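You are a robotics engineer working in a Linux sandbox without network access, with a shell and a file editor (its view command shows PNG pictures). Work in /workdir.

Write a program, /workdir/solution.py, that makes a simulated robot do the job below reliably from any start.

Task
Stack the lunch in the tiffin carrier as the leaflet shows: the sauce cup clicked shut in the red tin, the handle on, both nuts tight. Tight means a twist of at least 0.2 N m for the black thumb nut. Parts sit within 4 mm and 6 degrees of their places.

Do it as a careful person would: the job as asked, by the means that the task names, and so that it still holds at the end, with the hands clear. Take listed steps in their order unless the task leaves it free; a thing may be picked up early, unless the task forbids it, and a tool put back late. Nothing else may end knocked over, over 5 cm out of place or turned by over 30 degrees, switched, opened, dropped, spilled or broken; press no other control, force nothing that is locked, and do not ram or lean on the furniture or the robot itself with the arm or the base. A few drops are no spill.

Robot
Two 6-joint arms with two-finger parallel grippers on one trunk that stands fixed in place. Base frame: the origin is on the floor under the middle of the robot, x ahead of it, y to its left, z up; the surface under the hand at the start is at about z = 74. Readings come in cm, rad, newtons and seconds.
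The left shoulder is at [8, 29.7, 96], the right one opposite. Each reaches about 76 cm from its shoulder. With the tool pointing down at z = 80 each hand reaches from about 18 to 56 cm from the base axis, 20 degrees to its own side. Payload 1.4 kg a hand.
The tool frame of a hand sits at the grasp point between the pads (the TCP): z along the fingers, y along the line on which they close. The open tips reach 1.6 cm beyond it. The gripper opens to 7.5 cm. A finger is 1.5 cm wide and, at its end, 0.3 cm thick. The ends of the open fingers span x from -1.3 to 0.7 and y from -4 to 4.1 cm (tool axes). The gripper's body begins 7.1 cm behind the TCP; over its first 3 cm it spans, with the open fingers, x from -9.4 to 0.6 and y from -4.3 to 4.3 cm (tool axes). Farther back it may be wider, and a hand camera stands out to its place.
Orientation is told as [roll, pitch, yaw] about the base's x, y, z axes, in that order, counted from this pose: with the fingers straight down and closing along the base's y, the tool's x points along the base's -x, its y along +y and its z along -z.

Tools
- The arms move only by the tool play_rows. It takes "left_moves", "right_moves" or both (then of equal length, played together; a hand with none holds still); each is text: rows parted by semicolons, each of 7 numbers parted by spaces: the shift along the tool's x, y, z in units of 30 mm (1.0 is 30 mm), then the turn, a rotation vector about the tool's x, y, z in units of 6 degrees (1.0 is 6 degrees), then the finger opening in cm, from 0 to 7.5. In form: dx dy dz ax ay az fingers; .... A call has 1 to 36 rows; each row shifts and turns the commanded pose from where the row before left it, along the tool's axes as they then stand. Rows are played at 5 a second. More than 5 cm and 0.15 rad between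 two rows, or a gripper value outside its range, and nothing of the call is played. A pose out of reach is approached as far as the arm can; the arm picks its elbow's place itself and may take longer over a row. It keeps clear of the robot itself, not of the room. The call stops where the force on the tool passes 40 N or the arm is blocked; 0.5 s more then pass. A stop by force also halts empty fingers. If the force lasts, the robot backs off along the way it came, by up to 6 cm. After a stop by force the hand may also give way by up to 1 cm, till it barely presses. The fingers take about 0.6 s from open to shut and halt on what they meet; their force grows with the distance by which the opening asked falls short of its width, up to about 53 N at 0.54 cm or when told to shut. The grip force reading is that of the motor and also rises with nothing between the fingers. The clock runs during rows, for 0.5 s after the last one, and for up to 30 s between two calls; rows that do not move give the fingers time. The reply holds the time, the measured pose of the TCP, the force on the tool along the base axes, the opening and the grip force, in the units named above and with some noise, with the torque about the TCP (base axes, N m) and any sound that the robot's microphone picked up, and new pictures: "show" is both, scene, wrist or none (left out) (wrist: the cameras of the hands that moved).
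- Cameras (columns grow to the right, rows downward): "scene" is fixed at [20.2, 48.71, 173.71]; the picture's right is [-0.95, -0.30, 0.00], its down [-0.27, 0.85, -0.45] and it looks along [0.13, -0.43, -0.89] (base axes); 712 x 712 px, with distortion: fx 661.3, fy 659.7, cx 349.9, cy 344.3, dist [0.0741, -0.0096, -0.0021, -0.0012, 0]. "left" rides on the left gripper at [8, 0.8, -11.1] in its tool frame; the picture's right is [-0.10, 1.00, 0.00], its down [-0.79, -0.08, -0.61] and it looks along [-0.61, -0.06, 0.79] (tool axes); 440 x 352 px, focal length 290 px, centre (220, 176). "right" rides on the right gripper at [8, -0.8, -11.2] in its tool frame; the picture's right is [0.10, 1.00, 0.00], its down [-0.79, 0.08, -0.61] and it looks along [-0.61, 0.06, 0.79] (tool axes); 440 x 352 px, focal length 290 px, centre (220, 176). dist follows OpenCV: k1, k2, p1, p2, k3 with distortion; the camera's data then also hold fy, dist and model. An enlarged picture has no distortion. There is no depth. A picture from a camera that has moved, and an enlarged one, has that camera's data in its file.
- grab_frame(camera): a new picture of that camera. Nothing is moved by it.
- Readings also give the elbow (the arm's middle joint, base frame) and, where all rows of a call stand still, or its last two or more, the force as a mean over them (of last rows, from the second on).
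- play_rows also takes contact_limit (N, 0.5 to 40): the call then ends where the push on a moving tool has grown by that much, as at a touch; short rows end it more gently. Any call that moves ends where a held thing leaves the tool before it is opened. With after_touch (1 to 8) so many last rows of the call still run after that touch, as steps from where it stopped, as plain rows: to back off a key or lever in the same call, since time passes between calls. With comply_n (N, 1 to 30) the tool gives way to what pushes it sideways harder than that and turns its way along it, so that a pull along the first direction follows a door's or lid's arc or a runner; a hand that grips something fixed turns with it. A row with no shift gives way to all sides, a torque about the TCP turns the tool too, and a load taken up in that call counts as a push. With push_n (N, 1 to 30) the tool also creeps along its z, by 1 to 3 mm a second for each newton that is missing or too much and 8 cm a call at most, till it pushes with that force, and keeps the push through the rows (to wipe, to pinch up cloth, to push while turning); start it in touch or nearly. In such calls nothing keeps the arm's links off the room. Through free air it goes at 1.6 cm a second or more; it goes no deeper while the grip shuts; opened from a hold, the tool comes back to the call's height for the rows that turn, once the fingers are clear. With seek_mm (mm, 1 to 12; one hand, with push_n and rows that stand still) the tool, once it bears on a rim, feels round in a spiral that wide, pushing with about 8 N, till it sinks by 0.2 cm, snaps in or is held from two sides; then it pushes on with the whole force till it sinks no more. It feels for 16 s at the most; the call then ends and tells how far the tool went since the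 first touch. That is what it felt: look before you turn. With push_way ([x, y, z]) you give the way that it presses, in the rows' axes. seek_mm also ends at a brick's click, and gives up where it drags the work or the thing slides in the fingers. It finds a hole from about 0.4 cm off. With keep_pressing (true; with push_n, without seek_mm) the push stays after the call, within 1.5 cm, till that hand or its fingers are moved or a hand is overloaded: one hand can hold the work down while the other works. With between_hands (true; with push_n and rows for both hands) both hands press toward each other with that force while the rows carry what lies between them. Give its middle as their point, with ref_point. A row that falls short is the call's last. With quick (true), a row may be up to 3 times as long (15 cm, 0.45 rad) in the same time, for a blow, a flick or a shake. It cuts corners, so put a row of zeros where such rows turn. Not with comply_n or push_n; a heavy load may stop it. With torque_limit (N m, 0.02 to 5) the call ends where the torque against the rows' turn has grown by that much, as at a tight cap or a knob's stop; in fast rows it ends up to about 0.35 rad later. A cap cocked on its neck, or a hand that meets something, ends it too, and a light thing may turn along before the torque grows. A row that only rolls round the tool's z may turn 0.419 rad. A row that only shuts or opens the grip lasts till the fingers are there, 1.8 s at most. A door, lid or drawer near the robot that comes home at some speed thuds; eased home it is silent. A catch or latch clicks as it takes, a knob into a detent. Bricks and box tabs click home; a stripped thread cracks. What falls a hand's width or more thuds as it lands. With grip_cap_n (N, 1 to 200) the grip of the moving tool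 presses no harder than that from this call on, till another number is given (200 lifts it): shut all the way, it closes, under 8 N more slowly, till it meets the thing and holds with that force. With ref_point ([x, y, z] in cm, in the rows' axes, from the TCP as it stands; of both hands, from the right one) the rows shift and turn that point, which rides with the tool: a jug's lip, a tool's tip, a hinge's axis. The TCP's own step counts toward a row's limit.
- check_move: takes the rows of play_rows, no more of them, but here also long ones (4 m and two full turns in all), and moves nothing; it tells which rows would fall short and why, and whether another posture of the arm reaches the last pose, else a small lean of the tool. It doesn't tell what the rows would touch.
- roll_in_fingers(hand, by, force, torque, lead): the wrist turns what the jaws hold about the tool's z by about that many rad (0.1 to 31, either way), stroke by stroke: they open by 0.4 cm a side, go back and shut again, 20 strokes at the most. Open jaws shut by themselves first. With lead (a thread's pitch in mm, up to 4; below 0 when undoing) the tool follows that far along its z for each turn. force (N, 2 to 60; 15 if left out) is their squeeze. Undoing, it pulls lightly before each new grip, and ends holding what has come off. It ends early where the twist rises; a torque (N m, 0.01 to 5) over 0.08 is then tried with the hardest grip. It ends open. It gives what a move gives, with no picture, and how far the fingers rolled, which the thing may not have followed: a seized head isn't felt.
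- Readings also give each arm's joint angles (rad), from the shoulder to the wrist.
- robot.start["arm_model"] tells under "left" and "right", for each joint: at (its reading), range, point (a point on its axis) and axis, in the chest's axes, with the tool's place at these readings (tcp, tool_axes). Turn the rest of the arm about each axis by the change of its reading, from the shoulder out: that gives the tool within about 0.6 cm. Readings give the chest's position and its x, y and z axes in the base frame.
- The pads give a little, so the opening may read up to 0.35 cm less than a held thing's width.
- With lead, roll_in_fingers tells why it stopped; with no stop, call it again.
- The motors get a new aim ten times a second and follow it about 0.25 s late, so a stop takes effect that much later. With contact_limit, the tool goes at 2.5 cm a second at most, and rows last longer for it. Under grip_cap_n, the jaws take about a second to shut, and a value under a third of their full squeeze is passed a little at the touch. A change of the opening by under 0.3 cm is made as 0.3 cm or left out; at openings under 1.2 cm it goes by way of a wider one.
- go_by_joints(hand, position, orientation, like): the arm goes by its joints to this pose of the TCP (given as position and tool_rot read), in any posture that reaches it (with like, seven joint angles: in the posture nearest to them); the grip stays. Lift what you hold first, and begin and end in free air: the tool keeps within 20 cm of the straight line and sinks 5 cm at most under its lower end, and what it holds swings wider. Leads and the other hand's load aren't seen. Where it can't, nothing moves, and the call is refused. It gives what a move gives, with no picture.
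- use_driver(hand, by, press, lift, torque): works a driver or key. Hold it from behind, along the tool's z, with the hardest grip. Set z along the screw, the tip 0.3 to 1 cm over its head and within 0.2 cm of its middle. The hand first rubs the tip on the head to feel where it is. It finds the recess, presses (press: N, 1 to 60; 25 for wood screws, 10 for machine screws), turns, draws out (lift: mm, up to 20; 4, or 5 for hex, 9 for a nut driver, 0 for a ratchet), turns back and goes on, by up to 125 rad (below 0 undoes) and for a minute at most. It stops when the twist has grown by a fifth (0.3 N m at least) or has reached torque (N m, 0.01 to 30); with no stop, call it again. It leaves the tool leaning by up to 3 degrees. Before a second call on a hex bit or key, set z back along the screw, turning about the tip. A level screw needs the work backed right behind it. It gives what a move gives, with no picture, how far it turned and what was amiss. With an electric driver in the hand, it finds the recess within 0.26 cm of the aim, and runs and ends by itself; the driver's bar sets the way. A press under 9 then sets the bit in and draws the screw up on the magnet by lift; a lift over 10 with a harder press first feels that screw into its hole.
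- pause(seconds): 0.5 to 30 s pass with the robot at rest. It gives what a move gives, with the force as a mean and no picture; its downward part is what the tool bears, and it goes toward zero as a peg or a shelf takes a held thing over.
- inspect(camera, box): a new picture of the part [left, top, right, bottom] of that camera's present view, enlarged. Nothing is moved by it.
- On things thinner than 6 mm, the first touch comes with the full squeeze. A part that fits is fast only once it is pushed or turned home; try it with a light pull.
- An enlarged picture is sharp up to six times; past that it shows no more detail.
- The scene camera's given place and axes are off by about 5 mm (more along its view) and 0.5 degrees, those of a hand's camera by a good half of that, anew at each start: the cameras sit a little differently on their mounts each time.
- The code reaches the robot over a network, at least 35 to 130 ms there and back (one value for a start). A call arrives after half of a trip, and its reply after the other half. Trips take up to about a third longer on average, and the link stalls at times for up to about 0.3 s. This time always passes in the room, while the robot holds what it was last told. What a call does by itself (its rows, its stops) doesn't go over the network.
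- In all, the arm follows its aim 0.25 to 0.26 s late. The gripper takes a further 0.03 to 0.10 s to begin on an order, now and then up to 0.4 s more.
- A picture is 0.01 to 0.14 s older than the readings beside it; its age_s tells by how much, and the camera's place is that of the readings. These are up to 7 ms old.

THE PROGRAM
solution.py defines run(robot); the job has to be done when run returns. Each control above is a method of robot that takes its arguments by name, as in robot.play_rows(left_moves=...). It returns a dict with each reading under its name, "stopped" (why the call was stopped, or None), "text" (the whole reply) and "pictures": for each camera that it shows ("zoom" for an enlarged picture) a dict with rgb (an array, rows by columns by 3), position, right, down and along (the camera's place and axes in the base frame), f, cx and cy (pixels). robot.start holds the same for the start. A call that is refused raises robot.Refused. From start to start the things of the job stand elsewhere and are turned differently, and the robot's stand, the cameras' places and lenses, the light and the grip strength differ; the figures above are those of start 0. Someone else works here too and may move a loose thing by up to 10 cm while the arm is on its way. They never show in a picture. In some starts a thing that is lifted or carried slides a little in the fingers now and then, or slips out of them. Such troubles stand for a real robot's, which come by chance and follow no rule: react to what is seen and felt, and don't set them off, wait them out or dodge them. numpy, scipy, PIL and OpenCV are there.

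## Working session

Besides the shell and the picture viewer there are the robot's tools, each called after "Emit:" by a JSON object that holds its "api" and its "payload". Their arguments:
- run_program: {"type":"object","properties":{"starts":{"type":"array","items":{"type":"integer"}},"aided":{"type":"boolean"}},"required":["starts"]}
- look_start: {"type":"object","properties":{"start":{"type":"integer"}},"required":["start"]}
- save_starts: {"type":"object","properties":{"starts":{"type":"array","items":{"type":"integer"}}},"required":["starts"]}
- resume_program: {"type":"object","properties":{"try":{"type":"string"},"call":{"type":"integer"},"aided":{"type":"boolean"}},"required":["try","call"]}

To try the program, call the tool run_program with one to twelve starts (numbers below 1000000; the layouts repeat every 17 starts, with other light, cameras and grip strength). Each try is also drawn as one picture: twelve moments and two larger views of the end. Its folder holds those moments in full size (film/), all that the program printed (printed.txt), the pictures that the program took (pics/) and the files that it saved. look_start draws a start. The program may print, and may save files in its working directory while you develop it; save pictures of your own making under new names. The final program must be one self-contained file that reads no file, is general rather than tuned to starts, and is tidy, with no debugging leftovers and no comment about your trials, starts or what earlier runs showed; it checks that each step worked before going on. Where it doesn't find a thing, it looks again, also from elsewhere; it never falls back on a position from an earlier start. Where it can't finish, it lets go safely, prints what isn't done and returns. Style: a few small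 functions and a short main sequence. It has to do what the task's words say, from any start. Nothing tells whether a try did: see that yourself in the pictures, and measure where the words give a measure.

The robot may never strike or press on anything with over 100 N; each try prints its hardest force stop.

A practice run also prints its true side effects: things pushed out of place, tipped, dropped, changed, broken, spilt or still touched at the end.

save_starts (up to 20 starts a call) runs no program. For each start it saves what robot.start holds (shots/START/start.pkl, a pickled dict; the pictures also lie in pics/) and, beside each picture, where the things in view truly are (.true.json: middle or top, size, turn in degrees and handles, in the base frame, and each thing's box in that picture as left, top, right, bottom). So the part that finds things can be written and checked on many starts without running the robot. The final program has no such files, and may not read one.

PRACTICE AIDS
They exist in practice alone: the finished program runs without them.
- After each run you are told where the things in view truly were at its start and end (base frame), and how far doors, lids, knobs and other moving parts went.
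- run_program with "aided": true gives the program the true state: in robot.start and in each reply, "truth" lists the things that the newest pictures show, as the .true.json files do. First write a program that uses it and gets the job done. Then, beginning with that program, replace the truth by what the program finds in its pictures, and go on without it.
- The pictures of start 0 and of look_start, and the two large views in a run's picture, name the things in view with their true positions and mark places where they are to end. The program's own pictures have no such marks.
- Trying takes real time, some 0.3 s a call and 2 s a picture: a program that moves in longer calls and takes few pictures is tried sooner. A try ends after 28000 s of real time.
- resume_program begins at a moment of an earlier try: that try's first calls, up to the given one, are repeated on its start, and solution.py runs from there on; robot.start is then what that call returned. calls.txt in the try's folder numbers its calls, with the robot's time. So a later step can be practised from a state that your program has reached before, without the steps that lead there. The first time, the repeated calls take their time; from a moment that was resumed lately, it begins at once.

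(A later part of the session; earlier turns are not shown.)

Emit:
{"api": "run_program", "payload": {"starts": [51,53,56,58,59,61,63,66,67,52,57,62], "aided": true}}

```text
start 51: the program ran to its end; ended at 2022 s after 909 calls; force stops 0; side effects: none; picture: runs/019_start51/film.png
truly, at the start (base frame, cm): tiffin frame middle [44.3, -5.1, 83.6], turned -159.0 degrees; yellow rice tin middle [32.2, 19.7, 76.9], turned -93.0 degrees; green adobo tin middle [46.2, 19.0, 76.9], turned -93.0 degrees; red sauce tin middle [29.9, -41.8, 76.9], turned -88.0 degrees; sauce cup middle [30.0, 35.5, 75.8], turned 30.0 degrees; tiffin lid middle [45.0, -44.1, 75.9], turned -34.0 degrees; carrying handle middle [36.3, -27.5, 78.5], turned 2.0 degrees; sauce cup lid middle [38.8, 32.9, 74.9], turned 87.0 degrees; black thumb nut middle [44.3, 36.0, 75.2], turned 97.0 degrees; black thumb nut middle [52.2, 29.7, 75.2], turned -87.0 degrees; grey tray middle [39.4, 23.4, 74.7], turned -93.0 degrees; brown tray middle [36.8, -37.5, 75.0], turned -88.0 degrees
truly, at the end (base frame, cm): tiffin frame middle [31.9, 3.3, 83.6], turned 175.0 degrees; yellow rice tin middle [31.8, 3.4, 77.1], turned 175.0 degrees; green adobo tin middle [31.9, 3.3, 81.7], turned -6.0 degrees; red sauce tin middle [32.0, 3.3, 86.3], turned -6.0 degrees; tiffin lid middle [32.0, 3.4, 89.7], turned -99.0 degrees; carrying handle middle [31.9, 3.2, 92.5], turned 175.0 degrees; black thumb nut middle [38.9, 2.7, 92.7], turned -35.0 degrees; black thumb nut middle [24.9, 3.9, 92.7], turned 91.0 degrees; brown tray middle [36.8, -37.5, 75.0], turned -88.0 degrees; grey tray middle [39.4, 23.4, 74.7], turned -93.0 degrees
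Trouble: the first nut is not where it was
Trouble: the first nut is not where it was
ALL DONE []
cpu 233 calls 909

start 53: the program ran to its end; ended at 264 s after 137 calls; force stops 0; side effects: none; picture: runs/019_start53/film.png
truly, at the start (base frame, cm): tiffin frame middle [47.7, -17.1, 83.6], turned 77.0 degrees; yellow rice tin middle [39.0, 9.2, 76.9], turned -83.0 degrees; green adobo tin middle [52.9, 10.9, 76.9], turned -83.0 degrees; red sauce tin middle [38.0, -51.9, 76.9], turned -87.0 degrees; sauce cup middle [35.3, 22.3, 75.8], turned 97.0 degrees; tiffin lid middle [52.4, -50.6, 75.9], turned 103.0 degrees; carrying handle middle [42.2, -37.6, 78.5], turned 13.0 degrees; sauce cup lid middle [43.3, 23.3, 74.9], turned 97.0 degrees; black thumb nut middle [49.0, 24.0, 75.2], turned 97.0 degrees; black thumb nut middle [55.3, 25.3, 75.2], turned 124.0 degrees; brown tray middle [44.5, -47.3, 75.0], turned -77.0 degrees; grey tray middle [45.4, 14.0, 74.7], turned -83.0 degrees
truly, at the end (base frame, cm): tiffin frame middle [32.9, -12.4, 83.6], turned 151.0 degrees; yellow rice tin middle [32.8, -12.5, 77.1], turned 151.0 degrees; green adobo tin middle [52.9, 10.9, 76.9], turned -83.0 degrees; red sauce tin middle [38.0, -51.9, 76.9], turned -87.0 degrees; sauce cup middle [35.3, 22.3, 75.8], turned 97.0 degrees; tiffin lid middle [52.4, -50.6, 75.9], turned 103.0 degrees; carrying handle middle [42.2, -37.6, 78.5], turned 13.0 degrees; sauce cup lid middle [43.3, 23.3, 74.9], turned 97.0 degrees; black thumb nut middle [49.0, 24.0, 75.2], turned 97.0 degrees; black thumb nut middle [55.3, 25.3, 75.2], turned 124.0 degrees; brown tray middle [44.5, -47.3, 75.0], turned -77.0 degrees
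Trouble: the yellow tin does not sit right
me = name; view.eye = arm.eye()
    ~~~~~^^^^^^^^^^^^^^^^^^^^^^^
  File "solution.py", line 606, in aim
    view.bodies = [(body, back @ T) for body, T in self.bodies(itself) if body is not CAMERA]
                                                   ~~~~~~~~~~~^^^^^^^^
  File "solution.py", line 586, in bodies
    bodies = [(SHAPES[name], self.pose(name)) for name in self.things if name not in without]
                             ~~~~~~~~~^^^^^^
  File "solution.py", line 560, in pose
    return self.pose(carrier) @ T if carrier else T
           ~~~~~~~~~^^^^^^^^^
  File "solution.py", line 558, in pose
    carrier, T = self.things[name]
                 ~~~~~~~~~~~^^^^^^
KeyError: 'frame'

cpu 51 calls 137

start 56: the program ran to its end; ended at 2348 s after 1026 calls; force stops 0; side effects: none; picture: runs/019_start56/film.png
truly, at the start (base frame, cm): tiffin frame middle [44.8, -23.1, 83.6], turned -85.0 degrees; yellow rice tin middle [38.9, 2.8, 76.9], turned -91.0 degrees; green adobo tin middle [52.9, 2.7, 76.9], turned -91.0 degrees; red sauce tin middle [41.6, -55.8, 76.9], turned -84.0 degrees; sauce cup middle [37.1, 16.3, 75.8], turned 89.0 degrees; tiffin lid middle [55.2, -52.8, 75.9], turned 173.0 degrees; carrying handle middle [47.1, -41.1, 78.5], turned 6.0 degrees; sauce cup lid middle [45.1, 16.2, 74.9], turned 89.0 degrees; black thumb nut middle [50.9, 16.2, 75.2], turned 89.0 degrees; black thumb nut middle [56.4, 16.1, 75.2], turned 89.0 degrees; brown tray middle [48.2, -51.0, 75.0], turned -84.0 degrees
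truly, at the end (base frame, cm): tiffin frame middle [35.7, -18.2, 83.6], turned -73.0 degrees; yellow rice tin middle [35.7, -18.3, 77.1], turned 107.0 degrees; green adobo tin middle [35.7, -18.2, 81.7], turned 107.0 degrees; red sauce tin middle [35.7, -18.2, 86.3], turned -73.0 degrees; tiffin lid middle [35.6, -18.1, 89.7], turned -170.0 degrees; carrying handle middle [35.6, -18.2, 92.5], turned -73.0 degrees; sauce cup lid middle [35.7, -18.1, 87.1], turned 90.0 degrees; black thumb nut middle [33.6, -11.5, 92.7], turned -56.0 degrees; black thumb nut middle [37.8, -24.9, 92.7], turned -79.0 degrees; brown tray middle [48.2, -51.0, 75.0], turned -84.0 degrees
Trouble: stopped in row 5 (right hand): the held thing left the tool; the commanded pose is now the measured one
Trouble: stopped in row 5 (right hand): the held thing left the tool; the commanded pose is now the measured one
Trouble: the first nut is not where it was
Trouble: the first nut is not where it was
Trouble: the first nut is not where it was
ALL DONE []
cpu 285 calls 1026

start 58: the program ran to its end; ended at 2328 s after 982 calls; force stops 0; side effects: none; picture: runs/019_start58/film.png
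truly, at the start (base frame, cm): tiffin frame middle [39.4, -0.4, 83.6], turned -93.0 degrees; yellow rice tin middle [28.9, 23.0, 76.9], turned -91.0 degrees; green adobo tin middle [42.9, 22.8, 76.9], turned -91.0 degrees; red sauce tin middle [31.4, -34.6, 76.9], turned -93.0 degrees; sauce cup middle [27.1, 36.5, 75.8], turned 89.0 degrees; tiffin lid middle [45.7, -33.7, 75.9], turned -107.0 degrees; carrying handle middle [39.1, -21.0, 78.5], turned -3.0 degrees; sauce cup lid middle [35.1, 36.4, 74.9], turned 89.0 degrees; black thumb nut middle [40.9, 36.3, 75.2], turned 89.0 degrees; black thumb nut middle [47.8, 38.1, 75.2], turned 83.0 degrees; brown tray middle [38.6, -31.0, 75.0], turned -93.0 degrees; grey tray middle [35.9, 26.9, 74.7], turned -91.0 degrees
truly, at the end (base frame, cm): tiffin frame middle [35.9, -9.9, 83.6], turned 134.0 degrees; yellow rice tin middle [35.8, -9.9, 77.1], turned 134.0 degrees; green adobo tin middle [35.9, -9.8, 81.7], turned 134.0 degrees; red sauce tin middle [36.0, -9.8, 86.3], turned 133.0 degrees; tiffin lid middle [36.1, -9.8, 89.7], turned 176.0 degrees; carrying handle middle [36.0, -9.9, 92.5], turned -46.0 degrees; black thumb nut middle [40.7, -14.9, 92.7], turned -85.0 degrees; black thumb nut middle [31.1, -4.8, 92.7], turned 128.0 degrees; brown tray middle [38.5, -31.2, 75.0], turned -93.0 degrees; grey tray middle [35.9, 26.9, 74.7], turned -91.0 degrees
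Trouble: the second nut is not where it was
Trouble: the second nut is not where it was
Trouble: the second nut is not where it was
Trouble: the second nut is not where it was
Trouble: the second nut is not where it was
Trouble: the second nut is not where it was
UNDONE [('install', 'second nut')]
cpu 284 calls 982

start 59: the program ran to its end; ended at 2119 s after 991 calls; force stops 0; side effects: none; picture: runs/019_start59/film.png
truly, at the start (base frame, cm): tiffin frame middle [48.4, -13.8, 83.6], turned 120.0 degrees; yellow rice tin middle [37.4, 16.6, 76.9], turned -91.0 degrees; green adobo tin middle [51.4, 16.4, 76.9], turned -91.0 degrees; red sauce tin middle [35.7, -45.8, 76.9], turned -97.0 degrees; sauce cup middle [35.5, 30.1, 75.8], turned 89.0 degrees; tiffin lid middle [50.1, -43.4, 75.9], turned -180.0 degrees; carrying handle middle [44.4, -32.8, 78.5], turned -7.0 degrees; sauce cup lid middle [43.6, 32.0, 74.9], turned -4.0 degrees; black thumb nut middle [49.3, 31.6, 75.2], turned -29.0 degrees; black thumb nut middle [56.3, 29.0, 75.2], turned -167.0 degrees; brown tray middle [43.2, -42.8, 75.0], turned -97.0 degrees; grey tray middle [44.4, 20.5, 74.7], turned -91.0 degrees
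truly, at the end (base frame, cm): tiffin frame middle [27.4, -5.6, 83.6], turned 50.0 degrees; yellow rice tin middle [27.3, -5.5, 77.1], turned -130.0 degrees; green adobo tin middle [27.3, -5.5, 81.7], turned 50.0 degrees; red sauce tin middle [27.4, -5.6, 86.3], turned -130.0 degrees; tiffin lid middle [27.5, -5.7, 89.7], turned 170.0 degrees; carrying handle middle [27.4, -5.5, 92.5], turned -130.0 degrees; black thumb nut middle [31.9, -0.2, 92.7], turned 141.0 degrees; black thumb nut middle [22.9, -10.9, 92.7], turned 52.0 degrees
Trouble: the first nut is not where it was
Trouble: the first nut is not to be seen

  File "solution.py", line 1699, in <lambda>
    undone = list(itertools.dropwhile(lambda step: persist(w, *step), STEPS[first:])); persist(w, free_hands)
                                                   ~~~~~~~^^^^^^^^^^
  File "solution.py", line 1689, in persist
    return _persist0(w, step, *names)
  File "solution.py", line 1552, in persist
    find_again(world, name)
    ~~~~~~~~~~^^^^^^^^^^^^^
  File "solution.py", line 1619, in g
    try: r = f(*a, **k)
             ~^^^^^^^^^
  File "solution.py", line 1534, in find_again
    last = world.pose(name)
  File "solution.py", line 558, in pose
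    carrier, T = self.things[name]
                 ~~~~~~~~~~~^^^^^^
KeyError: 'first nut'

cpu 230 calls 991

start 61: the program ran to its end; ended at 286 s after 138 calls; force stops 0; side effects: none; picture: runs/019_start61/film.png
truly, at the start (base frame, cm): tiffin frame middle [50.2, -2.5, 83.6], turned -41.0 degrees; yellow rice tin middle [35.4, 21.5, 76.9], turned -95.0 degrees; green adobo tin middle [49.3, 20.1, 76.9], turned -95.0 degrees; red sauce tin middle [35.3, -42.5, 76.9], turned -88.0 degrees; sauce cup middle [32.4, 35.0, 75.8], turned 108.0 degrees; tiffin lid middle [49.0, -40.6, 75.9], turned 90.0 degrees; carrying handle middle [42.1, -25.6, 78.5], turned 0.0 degrees; sauce cup lid middle [45.9, 33.5, 74.9], turned 139.0 degrees; black thumb nut middle [51.7, 31.5, 75.2], turned 169.0 degrees; black thumb nut middle [56.5, 33.2, 75.2], turned -70.0 degrees; brown tray middle [42.0, -35.6, 75.0], turned -90.0 degrees; grey tray middle [42.7, 24.8, 74.7], turned -95.0 degrees
truly, at the end (base frame, cm): tiffin frame middle [32.5, 1.9, 83.6], turned -106.0 degrees; yellow rice tin middle [33.1, 21.6, 77.4], turned -93.0 degrees; green adobo tin middle [49.3, 20.1, 76.9], turned -95.0 degrees; red sauce tin middle [35.3, -42.5, 76.9], turned -88.0 degrees; tiffin lid middle [49.0, -40.6, 75.9], turned 90.0 degrees; carrying handle middle [42.1, -25.6, 78.5], turned 0.0 degrees; sauce cup lid middle [45.9, 33.5, 74.9], turned 139.0 degrees; black thumb nut middle [51.7, 31.5, 75.2], turned 169.0 degrees; black thumb nut middle [56.5, 33.2, 75.2], turned -70.0 degrees; grey tray middle [42.7, 24.8, 74.7], turned -95.0 degrees; brown tray middle [42.0, -35.6, 75.0], turned -90.0 degrees
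Trouble: stopped in row 6 (left hand): the held thing left the tool; the commanded pose is now the measured one
Trouble: the yellow tin is not to be seen
  File "solution.py", line 1699, in <lambda>
    undone = list(itertools.dropwhile(lambda step: persist(w, *step), STEPS[first:])); persist(w, free_hands)
                                                   ~~~~~~~^^^^^^^^^^
  File "solution.py", line 1689, in persist
    return _persist0(w, step, *names)
  File "solution.py", line 1552, in persist
    find_again(world, name)
    ~~~~~~~~~~^^^^^^^^^^^^^
  File "solution.py", line 1619, in g
    try: r = f(*a, **k)
             ~^^^^^^^^^
  File "solution.py", line 1534, in find_again
    last = world.pose(name)
  File "solution.py", line 558, in pose
    carrier, T = self.things[name]
                 ~~~~~~~~~~~^^^^^^
KeyError: 'yellow tin'

cpu 52 calls 138

start 63: the program ran to its end; ended at 2206 s after 999 calls; force stops 0; side effects: none; picture: runs/019_start63/film.png
truly, at the start (base frame, cm): tiffin frame middle [46.3, -2.8, 83.6], turned 39.0 degrees; yellow rice tin middle [36.3, 24.3, 76.9], turned -87.0 degrees; green adobo tin middle [50.2, 24.9, 76.9], turned -87.0 degrees; red sauce tin middle [39.9, -39.5, 76.9], turned -86.0 degrees; sauce cup middle [33.7, 37.7, 75.8], turned 93.0 degrees; tiffin lid middle [53.9, -39.6, 75.9], turned 94.0 degrees; carrying handle middle [46.0, -25.1, 78.5], turned 4.0 degrees; sauce cup lid middle [41.7, 38.1, 74.9], turned 93.0 degrees; black thumb nut middle [47.5, 38.3, 75.2], turned 93.0 degrees; black thumb nut middle [55.0, 40.9, 75.2], turned -151.0 degrees; grey tray middle [43.1, 28.6, 74.7], turned -87.0 degrees; brown tray middle [46.6, -35.1, 75.0], turned -86.0 degrees
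truly, at the end (base frame, cm): tiffin frame middle [31.2, 2.6, 83.6], turned 23.0 degrees; yellow rice tin middle [31.1, 2.7, 77.1], turned -157.0 degrees; green adobo tin middle [31.2, 2.6, 81.7], turned -157.0 degrees; red sauce tin middle [31.1, 2.6, 86.3], turned -158.0 degrees; sauce cup middle [31.1, 2.5, 85.9], turned 70.0 degrees; tiffin lid middle [31.0, 2.6, 89.7], turned 71.0 degrees; carrying handle middle [31.1, 2.6, 92.5], turned 23.0 degrees; black thumb nut middle [37.6, 5.3, 92.7], turned -45.0 degrees; black thumb nut middle [24.7, -0.1, 92.7], turned 4.0 degrees; brown tray middle [46.6, -35.1, 75.0], turned -86.0 degrees; grey tray middle [43.1, 28.6, 74.7], turned -87.0 degrees
Trouble: the lid is not where it was
Trouble: the first nut is not where it was
Trouble: the first nut is not where it was
ALL DONE []
cpu 270 calls 999

start 66: the program ran to its end; ended at 705 s after 299 calls; force stops 0; side effects: none; picture: runs/019_start66/film.png
truly, at the start (base frame, cm): tiffin frame middle [29.2, -8.1, 83.6], turned 115.0 degrees; yellow rice tin middle [28.5, 19.8, 76.9], turned -94.0 degrees; green adobo tin middle [41.8, 19.7, 76.9], turned -87.0 degrees; red sauce tin middle [25.3, -42.2, 76.9], turned -90.0 degrees; sauce cup middle [25.8, 33.1, 75.8], turned 102.0 degrees; tiffin lid middle [40.6, -37.8, 75.9], turned -110.0 degrees; carrying handle middle [32.4, -28.2, 78.5], turned 0.0 degrees; sauce cup lid middle [33.2, 32.9, 74.9], turned 93.0 degrees; black thumb nut middle [39.0, 33.1, 75.2], turned 93.0 degrees; black thumb nut middle [47.0, 34.5, 75.2], turned -69.0 degrees; brown tray middle [32.3, -38.2, 75.0], turned -90.0 degrees; grey tray middle [34.6, 23.4, 74.7], turned -87.0 degrees
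truly, at the end (base frame, cm): tiffin frame middle [32.8, -4.3, 83.6], turned 120.0 degrees; yellow rice tin middle [28.5, 19.8, 76.9], turned -94.0 degrees; green adobo tin middle [41.8, 19.7, 76.9], turned -87.0 degrees; red sauce tin middle [25.3, -42.2, 76.9], turned -90.0 degrees; sauce cup middle [25.8, 33.1, 75.8], turned 102.0 degrees; tiffin lid middle [40.6, -37.8, 75.9], turned -110.0 degrees; carrying handle middle [32.4, -28.2, 78.5], turned 0.0 degrees; sauce cup lid middle [33.2, 32.9, 74.9], turned 93.0 degrees; black thumb nut middle [39.0, 33.1, 75.2], turned 93.0 degrees; black thumb nut middle [47.0, 34.5, 75.2], turned -69.0 degrees; brown tray middle [32.3, -38.2, 75.0], turned -90.0 degrees; grey tray middle [34.6, 23.4, 74.7], turned -87.0 degrees
Trouble: the fingers missed the yellow tin
Trouble: the fingers missed the yellow tin
Trouble: the fingers missed the yellow tin
Trouble: the fingers missed the yellow tin
Trouble: the fingers missed the yellow tin
Trouble: the fingers missed the yellow tin
UNDONE [('install', 'yellow tin')]
cpu 106 calls 299

start 67: the program ran to its end; ended at 1881 s after 879 calls; force stops 0; side effects: none; picture: runs/019_start67/film.png
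truly, at the start (base frame, cm): tiffin frame middle [48.1, -1.5, 83.6], turned -102.0 degrees; yellow rice tin middle [37.9, 23.3, 76.9], turned -81.0 degrees; green adobo tin middle [51.7, 25.5, 76.9], turned -81.0 degrees; red sauce tin middle [38.8, -35.6, 76.9], turned -96.0 degrees; sauce cup middle [35.1, 35.4, 75.8], turned 117.0 degrees; tiffin lid middle [52.7, -37.9, 75.9], turned 84.0 degrees; carrying handle middle [47.2, -22.3, 78.5], turned -6.0 degrees; sauce cup lid middle [41.7, 37.6, 74.9], turned 99.0 degrees; black thumb nut middle [47.4, 38.5, 75.2], turned 99.0 degrees; black thumb nut middle [51.9, 37.6, 75.2], turned 80.0 degrees; grey tray middle [44.2, 28.3, 74.7], turned -81.0 degrees; brown tray middle [46.2, -32.3, 75.0], turned -96.0 degrees
truly, at the end (base frame, cm): tiffin frame middle [27.2, 12.9, 83.6], turned 109.0 degrees; yellow rice tin middle [27.2, 12.9, 77.1], turned 109.0 degrees; green adobo tin middle [27.1, 12.9, 81.7], turned 109.0 degrees; red sauce tin middle [27.2, 12.9, 86.3], turned 109.0 degrees; tiffin lid middle [27.3, 12.9, 89.7], turned -17.0 degrees; carrying handle middle [27.3, 12.8, 92.5], turned -71.0 degrees; black thumb nut middle [29.5, 6.3, 92.7], turned -134.0 degrees; black thumb nut middle [31.1, -7.7, 74.8], turned -1.0 degrees; brown tray middle [46.2, -32.3, 75.0], turned -96.0 degrees; grey tray middle [44.9, 28.4, 74.7], turned -79.0 degrees
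Trouble: the first nut is not where it was
Trouble: the second nut does not sit right
Trouble: the second nut is not to be seen
  File "solution.py", line 1699, in <lambda>
    undone = list(itertools.dropwhile(lambda step: persist(w, *step), STEPS[first:])); persist(w, free_hands)
                                                   ~~~~~~~^^^^^^^^^^
  File "solution.py", line 1689, in persist
    return _persist0(w, step, *names)
  File "solution.py", line 1552, in persist
    find_again(world, name)
    ~~~~~~~~~~^^^^^^^^^^^^^
  File "solution.py", line 1619, in g
    try: r = f(*a, **k)
             ~^^^^^^^^^
  File "solution.py", line 1534, in find_again
    last = world.pose(name)
  File "solution.py", line 558, in pose
    carrier, T = self.things[name]
                 ~~~~~~~~~~~^^^^^^
KeyError: 'second nut'

cpu 285 calls 879

start 52: the program ran to its end; ended at 331 s after 132 calls; force stops 0; side effects: none; picture: runs/019_start52/film.png
truly, at the start (base frame, cm): tiffin frame middle [47.2, 0.1, 83.6], turned 179.0 degrees; yellow rice tin middle [36.9, 25.8, 76.9], turned -89.0 degrees; green adobo tin middle [50.9, 26.0, 76.9], turned -89.0 degrees; red sauce tin middle [36.8, -33.0, 76.9], turned -93.0 degrees; sauce cup middle [36.5, 41.9, 75.8], turned 104.0 degrees; tiffin lid middle [51.2, -38.3, 75.9], turned -32.0 degrees; carrying handle middle [44.5, -19.4, 78.5], turned -3.0 degrees; sauce cup lid middle [42.7, 39.4, 74.9], turned 91.0 degrees; black thumb nut middle [48.5, 39.5, 75.2], turned 91.0 degrees; black thumb nut middle [53.4, 38.2, 75.2], turned 157.0 degrees; brown tray middle [44.0, -29.4, 75.0], turned -93.0 degrees; grey tray middle [43.9, 29.9, 74.7], turned -89.0 degrees
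truly, at the end (base frame, cm): tiffin frame middle [47.2, 0.1, 83.6], turned 179.0 degrees; yellow rice tin middle [36.9, 25.8, 76.9], turned -89.0 degrees; green adobo tin middle [50.9, 26.0, 76.9], turned -89.0 degrees; red sauce tin middle [36.8, -33.0, 76.9], turned -93.0 degrees; sauce cup middle [36.5, 41.9, 75.8], turned 104.0 degrees; tiffin lid middle [51.2, -38.3, 75.9], turned -32.0 degrees; carrying handle middle [44.5, -19.4, 78.5], turned -3.0 degrees; sauce cup lid middle [42.7, 39.4, 74.9], turned 91.0 degrees; black thumb nut middle [48.5, 39.5, 75.2], turned 91.0 degrees; black thumb nut middle [53.4, 38.2, 75.2], turned 157.0 degrees; brown tray middle [44.0, -29.4, 75.0], turned -93.0 degrees; grey tray middle [43.9, 29.9, 74.7], turned -89.0 degrees
Trouble: the frame is not where it was
Trouble: the frame is not where it was
Trouble: the frame is not where it was
Trouble: the frame is not where it was
Trouble: the frame is not where it was
Trouble: the frame is not where it was
UNDONE [('move_frame', 'frame')]
cpu 48 calls 132

start 57: the program ran to its end; ended at 2920 s after 1277 calls; force stops 0; side effects: tiffin nut1 is still touched; picture: runs/019_start57/film.png
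truly, at the start (base frame, cm): tiffin frame middle [48.9, -1.0, 83.6], turned 66.0 degrees; yellow rice tin middle [40.0, 23.5, 76.9], turned -90.0 degrees; green adobo tin middle [54.0, 23.6, 76.9], turned -90.0 degrees; red sauce tin middle [41.8, -37.6, 76.9], turned -94.0 degrees; sauce cup middle [38.0, 37.0, 75.8], turned 90.0 degrees; tiffin lid middle [55.7, -39.5, 75.9], turned 86.0 degrees; carrying handle middle [49.7, -24.1, 78.5], turned -4.0 degrees; sauce cup lid middle [46.0, 37.0, 74.9], turned 90.0 degrees; black thumb nut middle [51.8, 37.1, 75.2], turned 90.0 degrees; black thumb nut middle [57.3, 37.1, 75.2], turned 90.0 degrees; brown tray middle [49.0, -34.1, 75.0], turned -94.0 degrees; grey tray middle [47.0, 27.5, 74.7], turned -90.0 degrees
truly, at the end (base frame, cm): tiffin frame middle [23.1, -3.6, 85.6], turned -92.0 degrees; yellow rice tin middle [22.8, -0.3, 80.0], turned 88.0 degrees; green adobo tin middle [23.0, -2.5, 84.0], turned 88.0 degrees; red sauce tin middle [23.2, -4.9, 87.9], turned 88.0 degrees; tiffin lid middle [23.4, -6.7, 90.8], turned -26.0 degrees; carrying handle middle [23.5, -8.0, 93.3], turned -91.0 degrees; sauce cup lid middle [23.2, -5.4, 88.5], turned -55.0 degrees; black thumb nut middle [23.3, -14.2, 90.0], turned -165.0 degrees; black thumb nut middle [23.6, -2.1, 97.0], turned -158.0 degrees; grey tray middle [47.0, 27.5, 74.7], turned -90.0 degrees
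Trouble: the cap is not where it was
Trouble: stopped in row 5 (right hand): the held thing left the tool; the commanded pose is now the measured one
Trouble: the handle was caught on its way down
Trouble: the first nut is not where it was
Trouble: the second nut is not where it was
Trouble: the frame is not where it was
Trouble: the frame is not where it was
Trouble: the second nut could not be lined up
Trouble: the right arm finds no free way
Trouble: the right arm finds no free way
Trouble: the right arm finds no free way
Trouble: the right arm finds no free way
Trouble: the right arm finds no free way
Trouble: the right arm finds no free way
Trouble: the right arm finds no free way
Trouble: the right arm finds no free way
UNDONE [('install', 'second nut')]
cpu 443 calls 1277

start 62: the program ran to its end; ended at 1799 s after 817 calls; force stops 0; side effects: tiffin lid is still touched; tiffin handle is still touched; picture: runs/019_start62/film.png
truly, at the start (base frame, cm): tiffin frame middle [45.3, -14.9, 83.6], turned -60.0 degrees; yellow rice tin middle [43.0, 10.1, 76.9], turned -90.0 degrees; green adobo tin middle [57.0, 10.0, 76.9], turned -90.0 degrees; red sauce tin middle [39.1, -52.9, 76.9], turned 157.0 degrees; sauce cup middle [41.1, 23.6, 75.8], turned 90.0 degrees; tiffin lid middle [54.7, -54.5, 75.9], turned 77.0 degrees; carrying handle middle [51.4, -38.3, 78.5], turned -13.0 degrees; sauce cup lid middle [49.1, 23.6, 74.9], turned 90.0 degrees; black thumb nut middle [57.3, 26.8, 75.2], turned 174.0 degrees; black thumb nut middle [60.0, 22.5, 75.2], turned 122.0 degrees
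truly, at the end (base frame, cm): tiffin frame middle [23.0, -5.7, 81.8], turned 126.0 degrees; yellow rice tin middle [25.2, -5.7, 75.7], turned 126.0 degrees; green adobo tin middle [23.6, -5.6, 80.0], turned 126.0 degrees; red sauce tin middle [22.0, -5.6, 84.3], turned 126.0 degrees; tiffin lid middle [20.9, -5.6, 87.6], turned -34.0 degrees; carrying handle middle [19.8, -5.8, 90.1], turned 126.0 degrees; black thumb nut middle [57.3, 26.8, 75.2], turned 174.0 degrees; grey tray middle [50.0, 14.1, 74.7], turned -90.0 degrees; brown tray middle [49.1, -48.0, 75.0], turned -104.0 degrees
Trouble: the first nut is not where it was
Trouble: the first nut is not where it was
Trouble: the first nut is not to be seen

  File "solution.py", line 1699, in <lambda>
    undone = list(itertools.dropwhile(lambda step: persist(w, *step), STEPS[first:])); persist(w, free_hands)
                                                   ~~~~~~~^^^^^^^^^^
  File "solution.py", line 1689, in persist
    return _persist0(w, step, *names)
  File "solution.py", line 1552, in persist
    find_again(world, name)
    ~~~~~~~~~~^^^^^^^^^^^^^
  File "solution.py", line 1619, in g
    try: r = f(*a, **k)
             ~^^^^^^^^^
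  File "solution.py", line 1534, in find_again
    last = world.pose(name)
  File "solution.py", line 558, in pose
    carrier, T = self.things[name]
                 ~~~~~~~~~~~^^^^^^
KeyError: 'first nut'

cpu 240 calls 817
```

```bash
cd /workdir; awk '/> tighten/{f=1} f' runs/019_start67/log.txt | grep -v "see .* \(rod\|tin\|lid\|frame\)" | head -70 | cut -c1-150
```

```text
 549 > tighten first nut
 552   stroke left 34
 552   stroke right 19
 552 > approach left first nut [-0.17  0.36  2.29]/115 3.600
 553 > go left [33.56  6.68 98.45]/-155
 556    move l by [ 0.03  0.31 -0.17] err [0.08 0.05 0.09] [-0.1 -0.2  0.3] F [0.3, -1.7, 1.9] w 3.6
 557     see l#209 first nut True hits 0.83 share 1.00 x [-0.03  0.24  0.19] [-0.  -0.   0.3]
 558    move l by [-0.17 -0.03 -1.77] err [-0.08 -0.09 -0.05] [0.1 0.  0.3] F [3.7, -3.3, 1.4] w 3.6
 559     see l#210 first nut True hits 0.78 share 1.00 x [-0.21  0.22  0.18] [-0.   0.   0.2]
 560    move l by [ 0.   -0.07  0.08] err [0.08 0.01 0.03] [ 0.3 -0.1 -0.3] F [-2.2, 2.6, -1.1] w 3.6
 561    move l by [-0.08 -0.01 -1.98] err [-0.05  0.06  0.12] [ 0.1  0.1 -0.3] F [0.8, -0.3, 1.7] w 3.6
 562    move l by [ 0.05 -0.06 -0.12] err [ 0.04 -0.11 -0.12] [-0.1  0.1 -0. ] F [-2.9, 2.9, -1.3] w 3.6
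 563    move l by [-0.04  0.11  0.12] err [ 0.06 -0.1  -0.03] [0.1 0.  0.1] F [2.0, -2.0, -0.2] w 3.6
 564    move l by [-0.06  0.1   0.03] err [-0.06  0.05  0.04] [-0.2  0.   0.2] F [1.7, -1.9, -0.6] w 3.6
 564 > grip left first nut 25
 566   turn [-0.09, -0.02, 0.05] [-3.7, 3.2, -0.1]
 569     see l#211 handle True hits 0.77 share 0.50 x [-0.14  0.08 -0.09] [-0.3  0.1 -0.6]
 569     see l#211 first nut True hits 0.76 share 0.81 x [-0.1   0.11  0.01] [ 0. -0.  0.]
 570    move l by [ 0.01  0.44 -0.2 ] err [-0.   -0.07  0.02] [ 0.2  0.3 -0.6] F [-0.1, -0.1, 0.9] w 3.57
 571    move l by [ 0.    0.07 -0.02] err [ 0.    0.12 -0.08] [-0.6 -0.1 -0. ] F [-2.4, 0.4, -0.7] w 3.57
 572    move l by [-0.   -0.12  0.08] err [ 0.   -0.02  0.03] [-0.  -0.3  0.3] F [2.1, -2.6, -0.6] w 3.57
 572 > grip left first nut 25
 574   turn [-0.1, -0.04, 0.09] [-3.8, 3.0, -0.4]
 577     see l#212 handle True hits 0.84 share 0.49 x [-0.04 -0.03 -0.1 ] [-0.3  0.1 -0.2]
 577     see l#212 first nut True hits 0.74 share 0.84 x [-0.06  0.15  0.05] [-0.1 -0.1  0.1]
 578    move l by [ 0.12  0.26 -0.23] err [ 0.02 -0.03  0.  ] [ 0.   0.3 -0.3] F [-0.1, 1.1, 0.6] w 3.6
 578 > grip left first nut 25
 580   turn [-0.01, 0.04, 0.06] [-3.4, 3.3, -0.1]
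 583     see l#213 handle True hits 0.74 share 0.49 x [-0.06  0.15 -0.14] [-0.1  0.1  0.4]
 583     see l#213 first nut True hits 0.87 share 0.81 x [-0.06  0.16  0.07] [-0.1 -0.1  0.1]
 584    move l by [ 0.01  0.29 -0.15] err [0.02 0.01 0.01] [-0.1  0.2 -0.2] F [-1.9, 1.8, -0.6] w 3.6
 584 > grip left first nut 25
 586   turn [0.19, 0.17, 0.07] [-3.9, 1.6, -0.8]
 589     see l#214 handle True hits 0.71 share 0.48 x [-0.06  0.1  -0.11] [-0.1  0.1  0.1]
 589     see l#214 first nut True hits 0.96 share 0.81 x [-0.03  0.09  0.05] [-0.  -0.1  0. ]
 590    move l by [ 0.09  0.29 -0.16] err [ 0.05 -0.01 -0.06] [-0.2  0.1 -0.2] F [-3.5, 3.3, -2.4] w 3.57
 590 > grip left first nut 25
 592   turn [0.11, 0.1, 0.05] [-4.4, 2.5, 0.0]
 595     see l#215 handle True hits 0.71 share 0.48 x [-0.07  0.04 -0.14] [-0.1  0.1  0. ]
 595     see l#215 first nut True hits 0.89 share 0.81 x [-0.03  0.06 -0.01] [ 0.1 -0.   0. ]
 596    move l by [ 0.06  0.31 -0.13] err [-0.04  0.04  0.05] [-0.2  0.2 -0.3] F [-3.3, 2.3, -1.6] w 3.64
 597    move l by [ 0.04 -0.04 -0.05] err [ 0.05  0.   -0.02] [ 0.  -0.2 -0.2] F [1.1, -0.3, -0.4] w 3.64
 597 > grip left first nut 25
 599   turn [-0.02, 0.08, 0.1] [-4.8, 2.4, -3.0]
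 602     see l#216 handle True hits 0.92 share 0.47 x [-0.01 -0.16 -0.04] [-0.3  0.  -0.4]
 602     see l#216 first nut True hits 0.88 share 1.00 x [ 0.01 -0.04 -0.03] [ 0.1 -0.  -0. ]
 603    move l by [ 0.04  0.22 -0.04] err [-0.06  0.    0.02] [-0.1  0.2 -0.3] F [-1.6, 2.5, -0.7] w 3.6
 603 > grip left first nut 25
 605   turn [0.19, 0.11, 0.05] [-2.7, 2.4, -1.2]
 608     see l#217 handle True hits 0.95 share 0.47 x [ 0.07 -0.06 -0.04] [-0.2 -0.   0.1]
 608     see l#217 first nut True hits 0.90 share 0.81 x [ 0.03 -0.06 -0.08] [0.1 0.  0. ]
 609    move l by [-0.04  0.27 -0.03] err [-0.03 -0.07 -0.04] [ 0.1  0.3 -0.3] F [-0.9, 1.9, 0.0] w 3.57
 610    move l by [0.03 0.07 0.04] err [-0.06  0.1  -0.06] [-0.2 -0.1 -0.1] F [2.0, -1.7, -0.7] w 3.57
 611    move l by [ 0.06 -0.1   0.06] err [ 0.09 -0.    0.12] [-0.3 -0.  -0. ] F [-3.5, 3.1, -0.7] w 3.57
 612    move l by [-0.09  0.   -0.12] err [-0.03 -0.03 -0.  ] [ 0.2 -0.1  0. ] F [1.8, -1.8, -0.5] w 3.57
 612 > grip left first nut 25
 614   turn [0.15, 0.08, 0.06] [-3.8, 2.1, -0.1]
 617     see l#218 handle True hits 0.77 share 0.48 x [ 0.01 -0.03 -0.05] [-0.2  0.   0.4]
 617     see l#218 first nut True hits 0.98 share 0.79 x [ 0.03 -0.06 -0.08] [ 0.2 -0.   0. ]
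 618    move l by [ 0.05  0.35 -0.1 ] err [-0.07  0.03 -0.01] [-0.3  0.4 -0. ] F [-3.4, 4.2, -2.2] w 3.64
 619    move l by [ 0.07 -0.03  0.01] err [ 0.05 -0.04 -0.06] [ 0.1 -0.1 -0.2] F [1.9, -1.6, -0.9] w 3.64
 619 > grip left first nut 25
 621   turn [-0.02, 0.02, 0.04] [-4.8, 1.5, 0.2]
 624     see l#219 handle True hits 0.96 share 0.44 x [-0.01 -0.04 -0.02] [-0.2  0.  -0.6]
 624     see l#219 first nut True hits 0.93 share 0.81 x [ 0.02 -0.01 -0.09] [ 0.1 -0.1  0. ]
 625    move l by [ 0.15  0.36 -0.12] err [-0.04  0.03  0.04] [-0.2  0.2 -0.4] F [-3.1, 4.2, -2.5] w 3.6
 626    move l by [ 0.04 -0.03 -0.04] err [0.04 0.02 0.06] [-0.1 -0.2  0.3] F [1.0, -0.9, 0.5] w 3.6
 626 > grip left first nut 25
 628   turn [0.21, 0.11, 0.06] [-3.4, 1.7, -0.5]
 631     see l#220 handle True hits 0.94 share 0.44 x [ 0.01 -0.05 -0.03] [-0.2 -0.  -0.2]
```

```bash
cd /workdir; for s in 51 56 58 63; do echo == $s; grep -B4 "TROUBLE.*\(nut\|lid\) is not where" runs/019_start$s/log.txt | grep " nut\| lid" | cut -c1-130 | head -12; done
```

```text
== 51
 823 > approach left first nut [-0.15  0.37  2.29]/113 3.600
 827     see l#248 first nut False hits 0.04 share 1.00 x [-0.45  0.59 -0.  ] [0.  0.1 2.1]
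 827 TROUBLE in approach: the first nut is not where it was
 861     see l#259 lid False hits 0.26 share 0.45 x [-0.14 -0.84 -0.05] [-0.   0.1  0.3]
 861     see l#259 first nut False hits 0.45 share 0.47 x [ 1.19  0.76 -0.33] [ 0.2 -0.   3.6]
 861 TROUBLE in tighten: the first nut is not where it was
== 56
 617 > grip right first nut 25
 624     see r#216 first nut False hits 0.53 share 0.67 x [-0.16  0.01  0.07] [ 0.1 -0.  -0. ]
 624 TROUBLE in tighten: the first nut is not where it was
 653     see r#223 lid True hits 0.76 share 0.25 x [-0.16  0.17 -0.1 ] [-0.  -0.2 -0.7]
 653     see r#223 first nut False hits 0.55 share 0.63 x [-0.22 -0.04  0.11] [-0.1 -0.  -0.3]
 653 TROUBLE in tighten: the first nut is not where it was
 672     see r#228 first nut True hits 0.81 share 0.91 x [-0.2   0.06  0.14] [-0.   0.   0.1]
 674     see r#229 first nut False hits 0.56 share 0.77 x [-0.27 -0.06  0.23] [-0.1  0.  -0.2]
 674 TROUBLE in approach: the first nut is not where it was
== 58
 631 > approach left second nut [-0.24  0.    2.3 ]/180 3.600
 634     see l#221 second nut False hits 0.01 share 1.00 x [ 0.02 -0.12 -0.08] [-0.  0. -0.]
 634 TROUBLE in approach: the second nut is not where it was
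 833     see r#264 lid False hits 0.12 share 0.53 x [0.47 0.46 0.12] [ 0.1 -0.2 -0. ]
 833     see r#264 first nut False hits 0.30 share 0.37 x [0.77 0.3  0.12] [-0.1 -0.2  1. ]
 833     see r#264 second nut False hits 0.51 share 0.92 x [ 0.66 -0.91  0.06] [-0.1 -0.1  3. ]
 833 TROUBLE in tighten: the second nut is not where it was
 869     see r#273 lid False hits 0.19 share 0.44 x [-0.76 -0.28  0.01] [0.1 0.1 1.5]
 869     see r#273 second nut False hits 0.43 share 1.00 x [-0.11 -0.08  0.06] [0.  0.  0.1]
 869 TROUBLE in tighten: the second nut is not where it was
 902     see r#282 lid False hits 0.11 share 0.55 x [-0.55  1.52  0.1 ] [ 0.  -0.1 12.4]
 902     see r#282 first nut False hits 0.39 share 0.62 x [ 0.12 -0.98 -0.05] [-0.1  0.1 -4.2]
== 63
 398 > approach right lid [-0.59  0.16  3.31]/165 4.600
 402     see r#152 lid False hits 0.11 share 0.87 x [0.29 0.17 0.1 ] [-0.  -0.2  0.1]
 402 TROUBLE in approach: the lid is not where it was
 578     see l#226 lid True hits 0.83 share 0.44 x [-0.06 -0.    0.03] [-0.1 -0.1  0. ]
 578     see l#226 first nut False hits 0.60 share 1.00 x [-0.11  0.19  0.05] [-0.  -0.   0.1]
 578 TROUBLE in tighten: the first nut is not where it was
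 664     see l#252 first nut False hits 0.59 share 1.00 x [-0.19  0.17  0.01] [-0.  -0.   0.1]
 664 TROUBLE in tighten: the first nut is not where it was
```

```bash
cd /workdir; ls; wc -l src/*.py dev/*.py
```

```text
build.sh
cp_trouble342.pkl
dev
mont.py
pics
runs
shots
solution.py
src
src_v1
start0
   109 src/p1_geom.py
   203 src/p2_shapes.py
   181 src/p3_view.py
   189 src/p4_world.py
   208 src/p5_arm.py
   126 src/p6_look.py
   167 src/p7_plan.py
   175 src/p8_skills.py
   210 src/p9_job.py
    37 dev/arm0.py
    49 dev/cal.py
   133 dev/dbg.py
    13 dev/ev.py
    34 dev/exp1.py
    29 dev/exp10.py
    25 dev/exp2.py
    18 dev/exp3.py
    36 dev/exp4.py
    16 dev/exp5.py
     6 dev/exp6.py
    18 dev/exp7.py
    17 dev/exp8.py
    11 dev/exp9.py
    34 dev/fingers.py
    67 dev/geo.py
    37 dev/kin.py
     8 dev/lib.py
    13 dev/plot.py
    30 dev/refit.py
    14 dev/show.py
    73 dev/sim.py
    10 dev/simcp.py
     6 dev/sub.py
    38 dev/t_geo.py
    19 dev/t_plan.py
    14 dev/t_start.py
    17 dev/t_sweep.py
    15 dev/truth.py
   142 dev/vis.py
  2547 total
```

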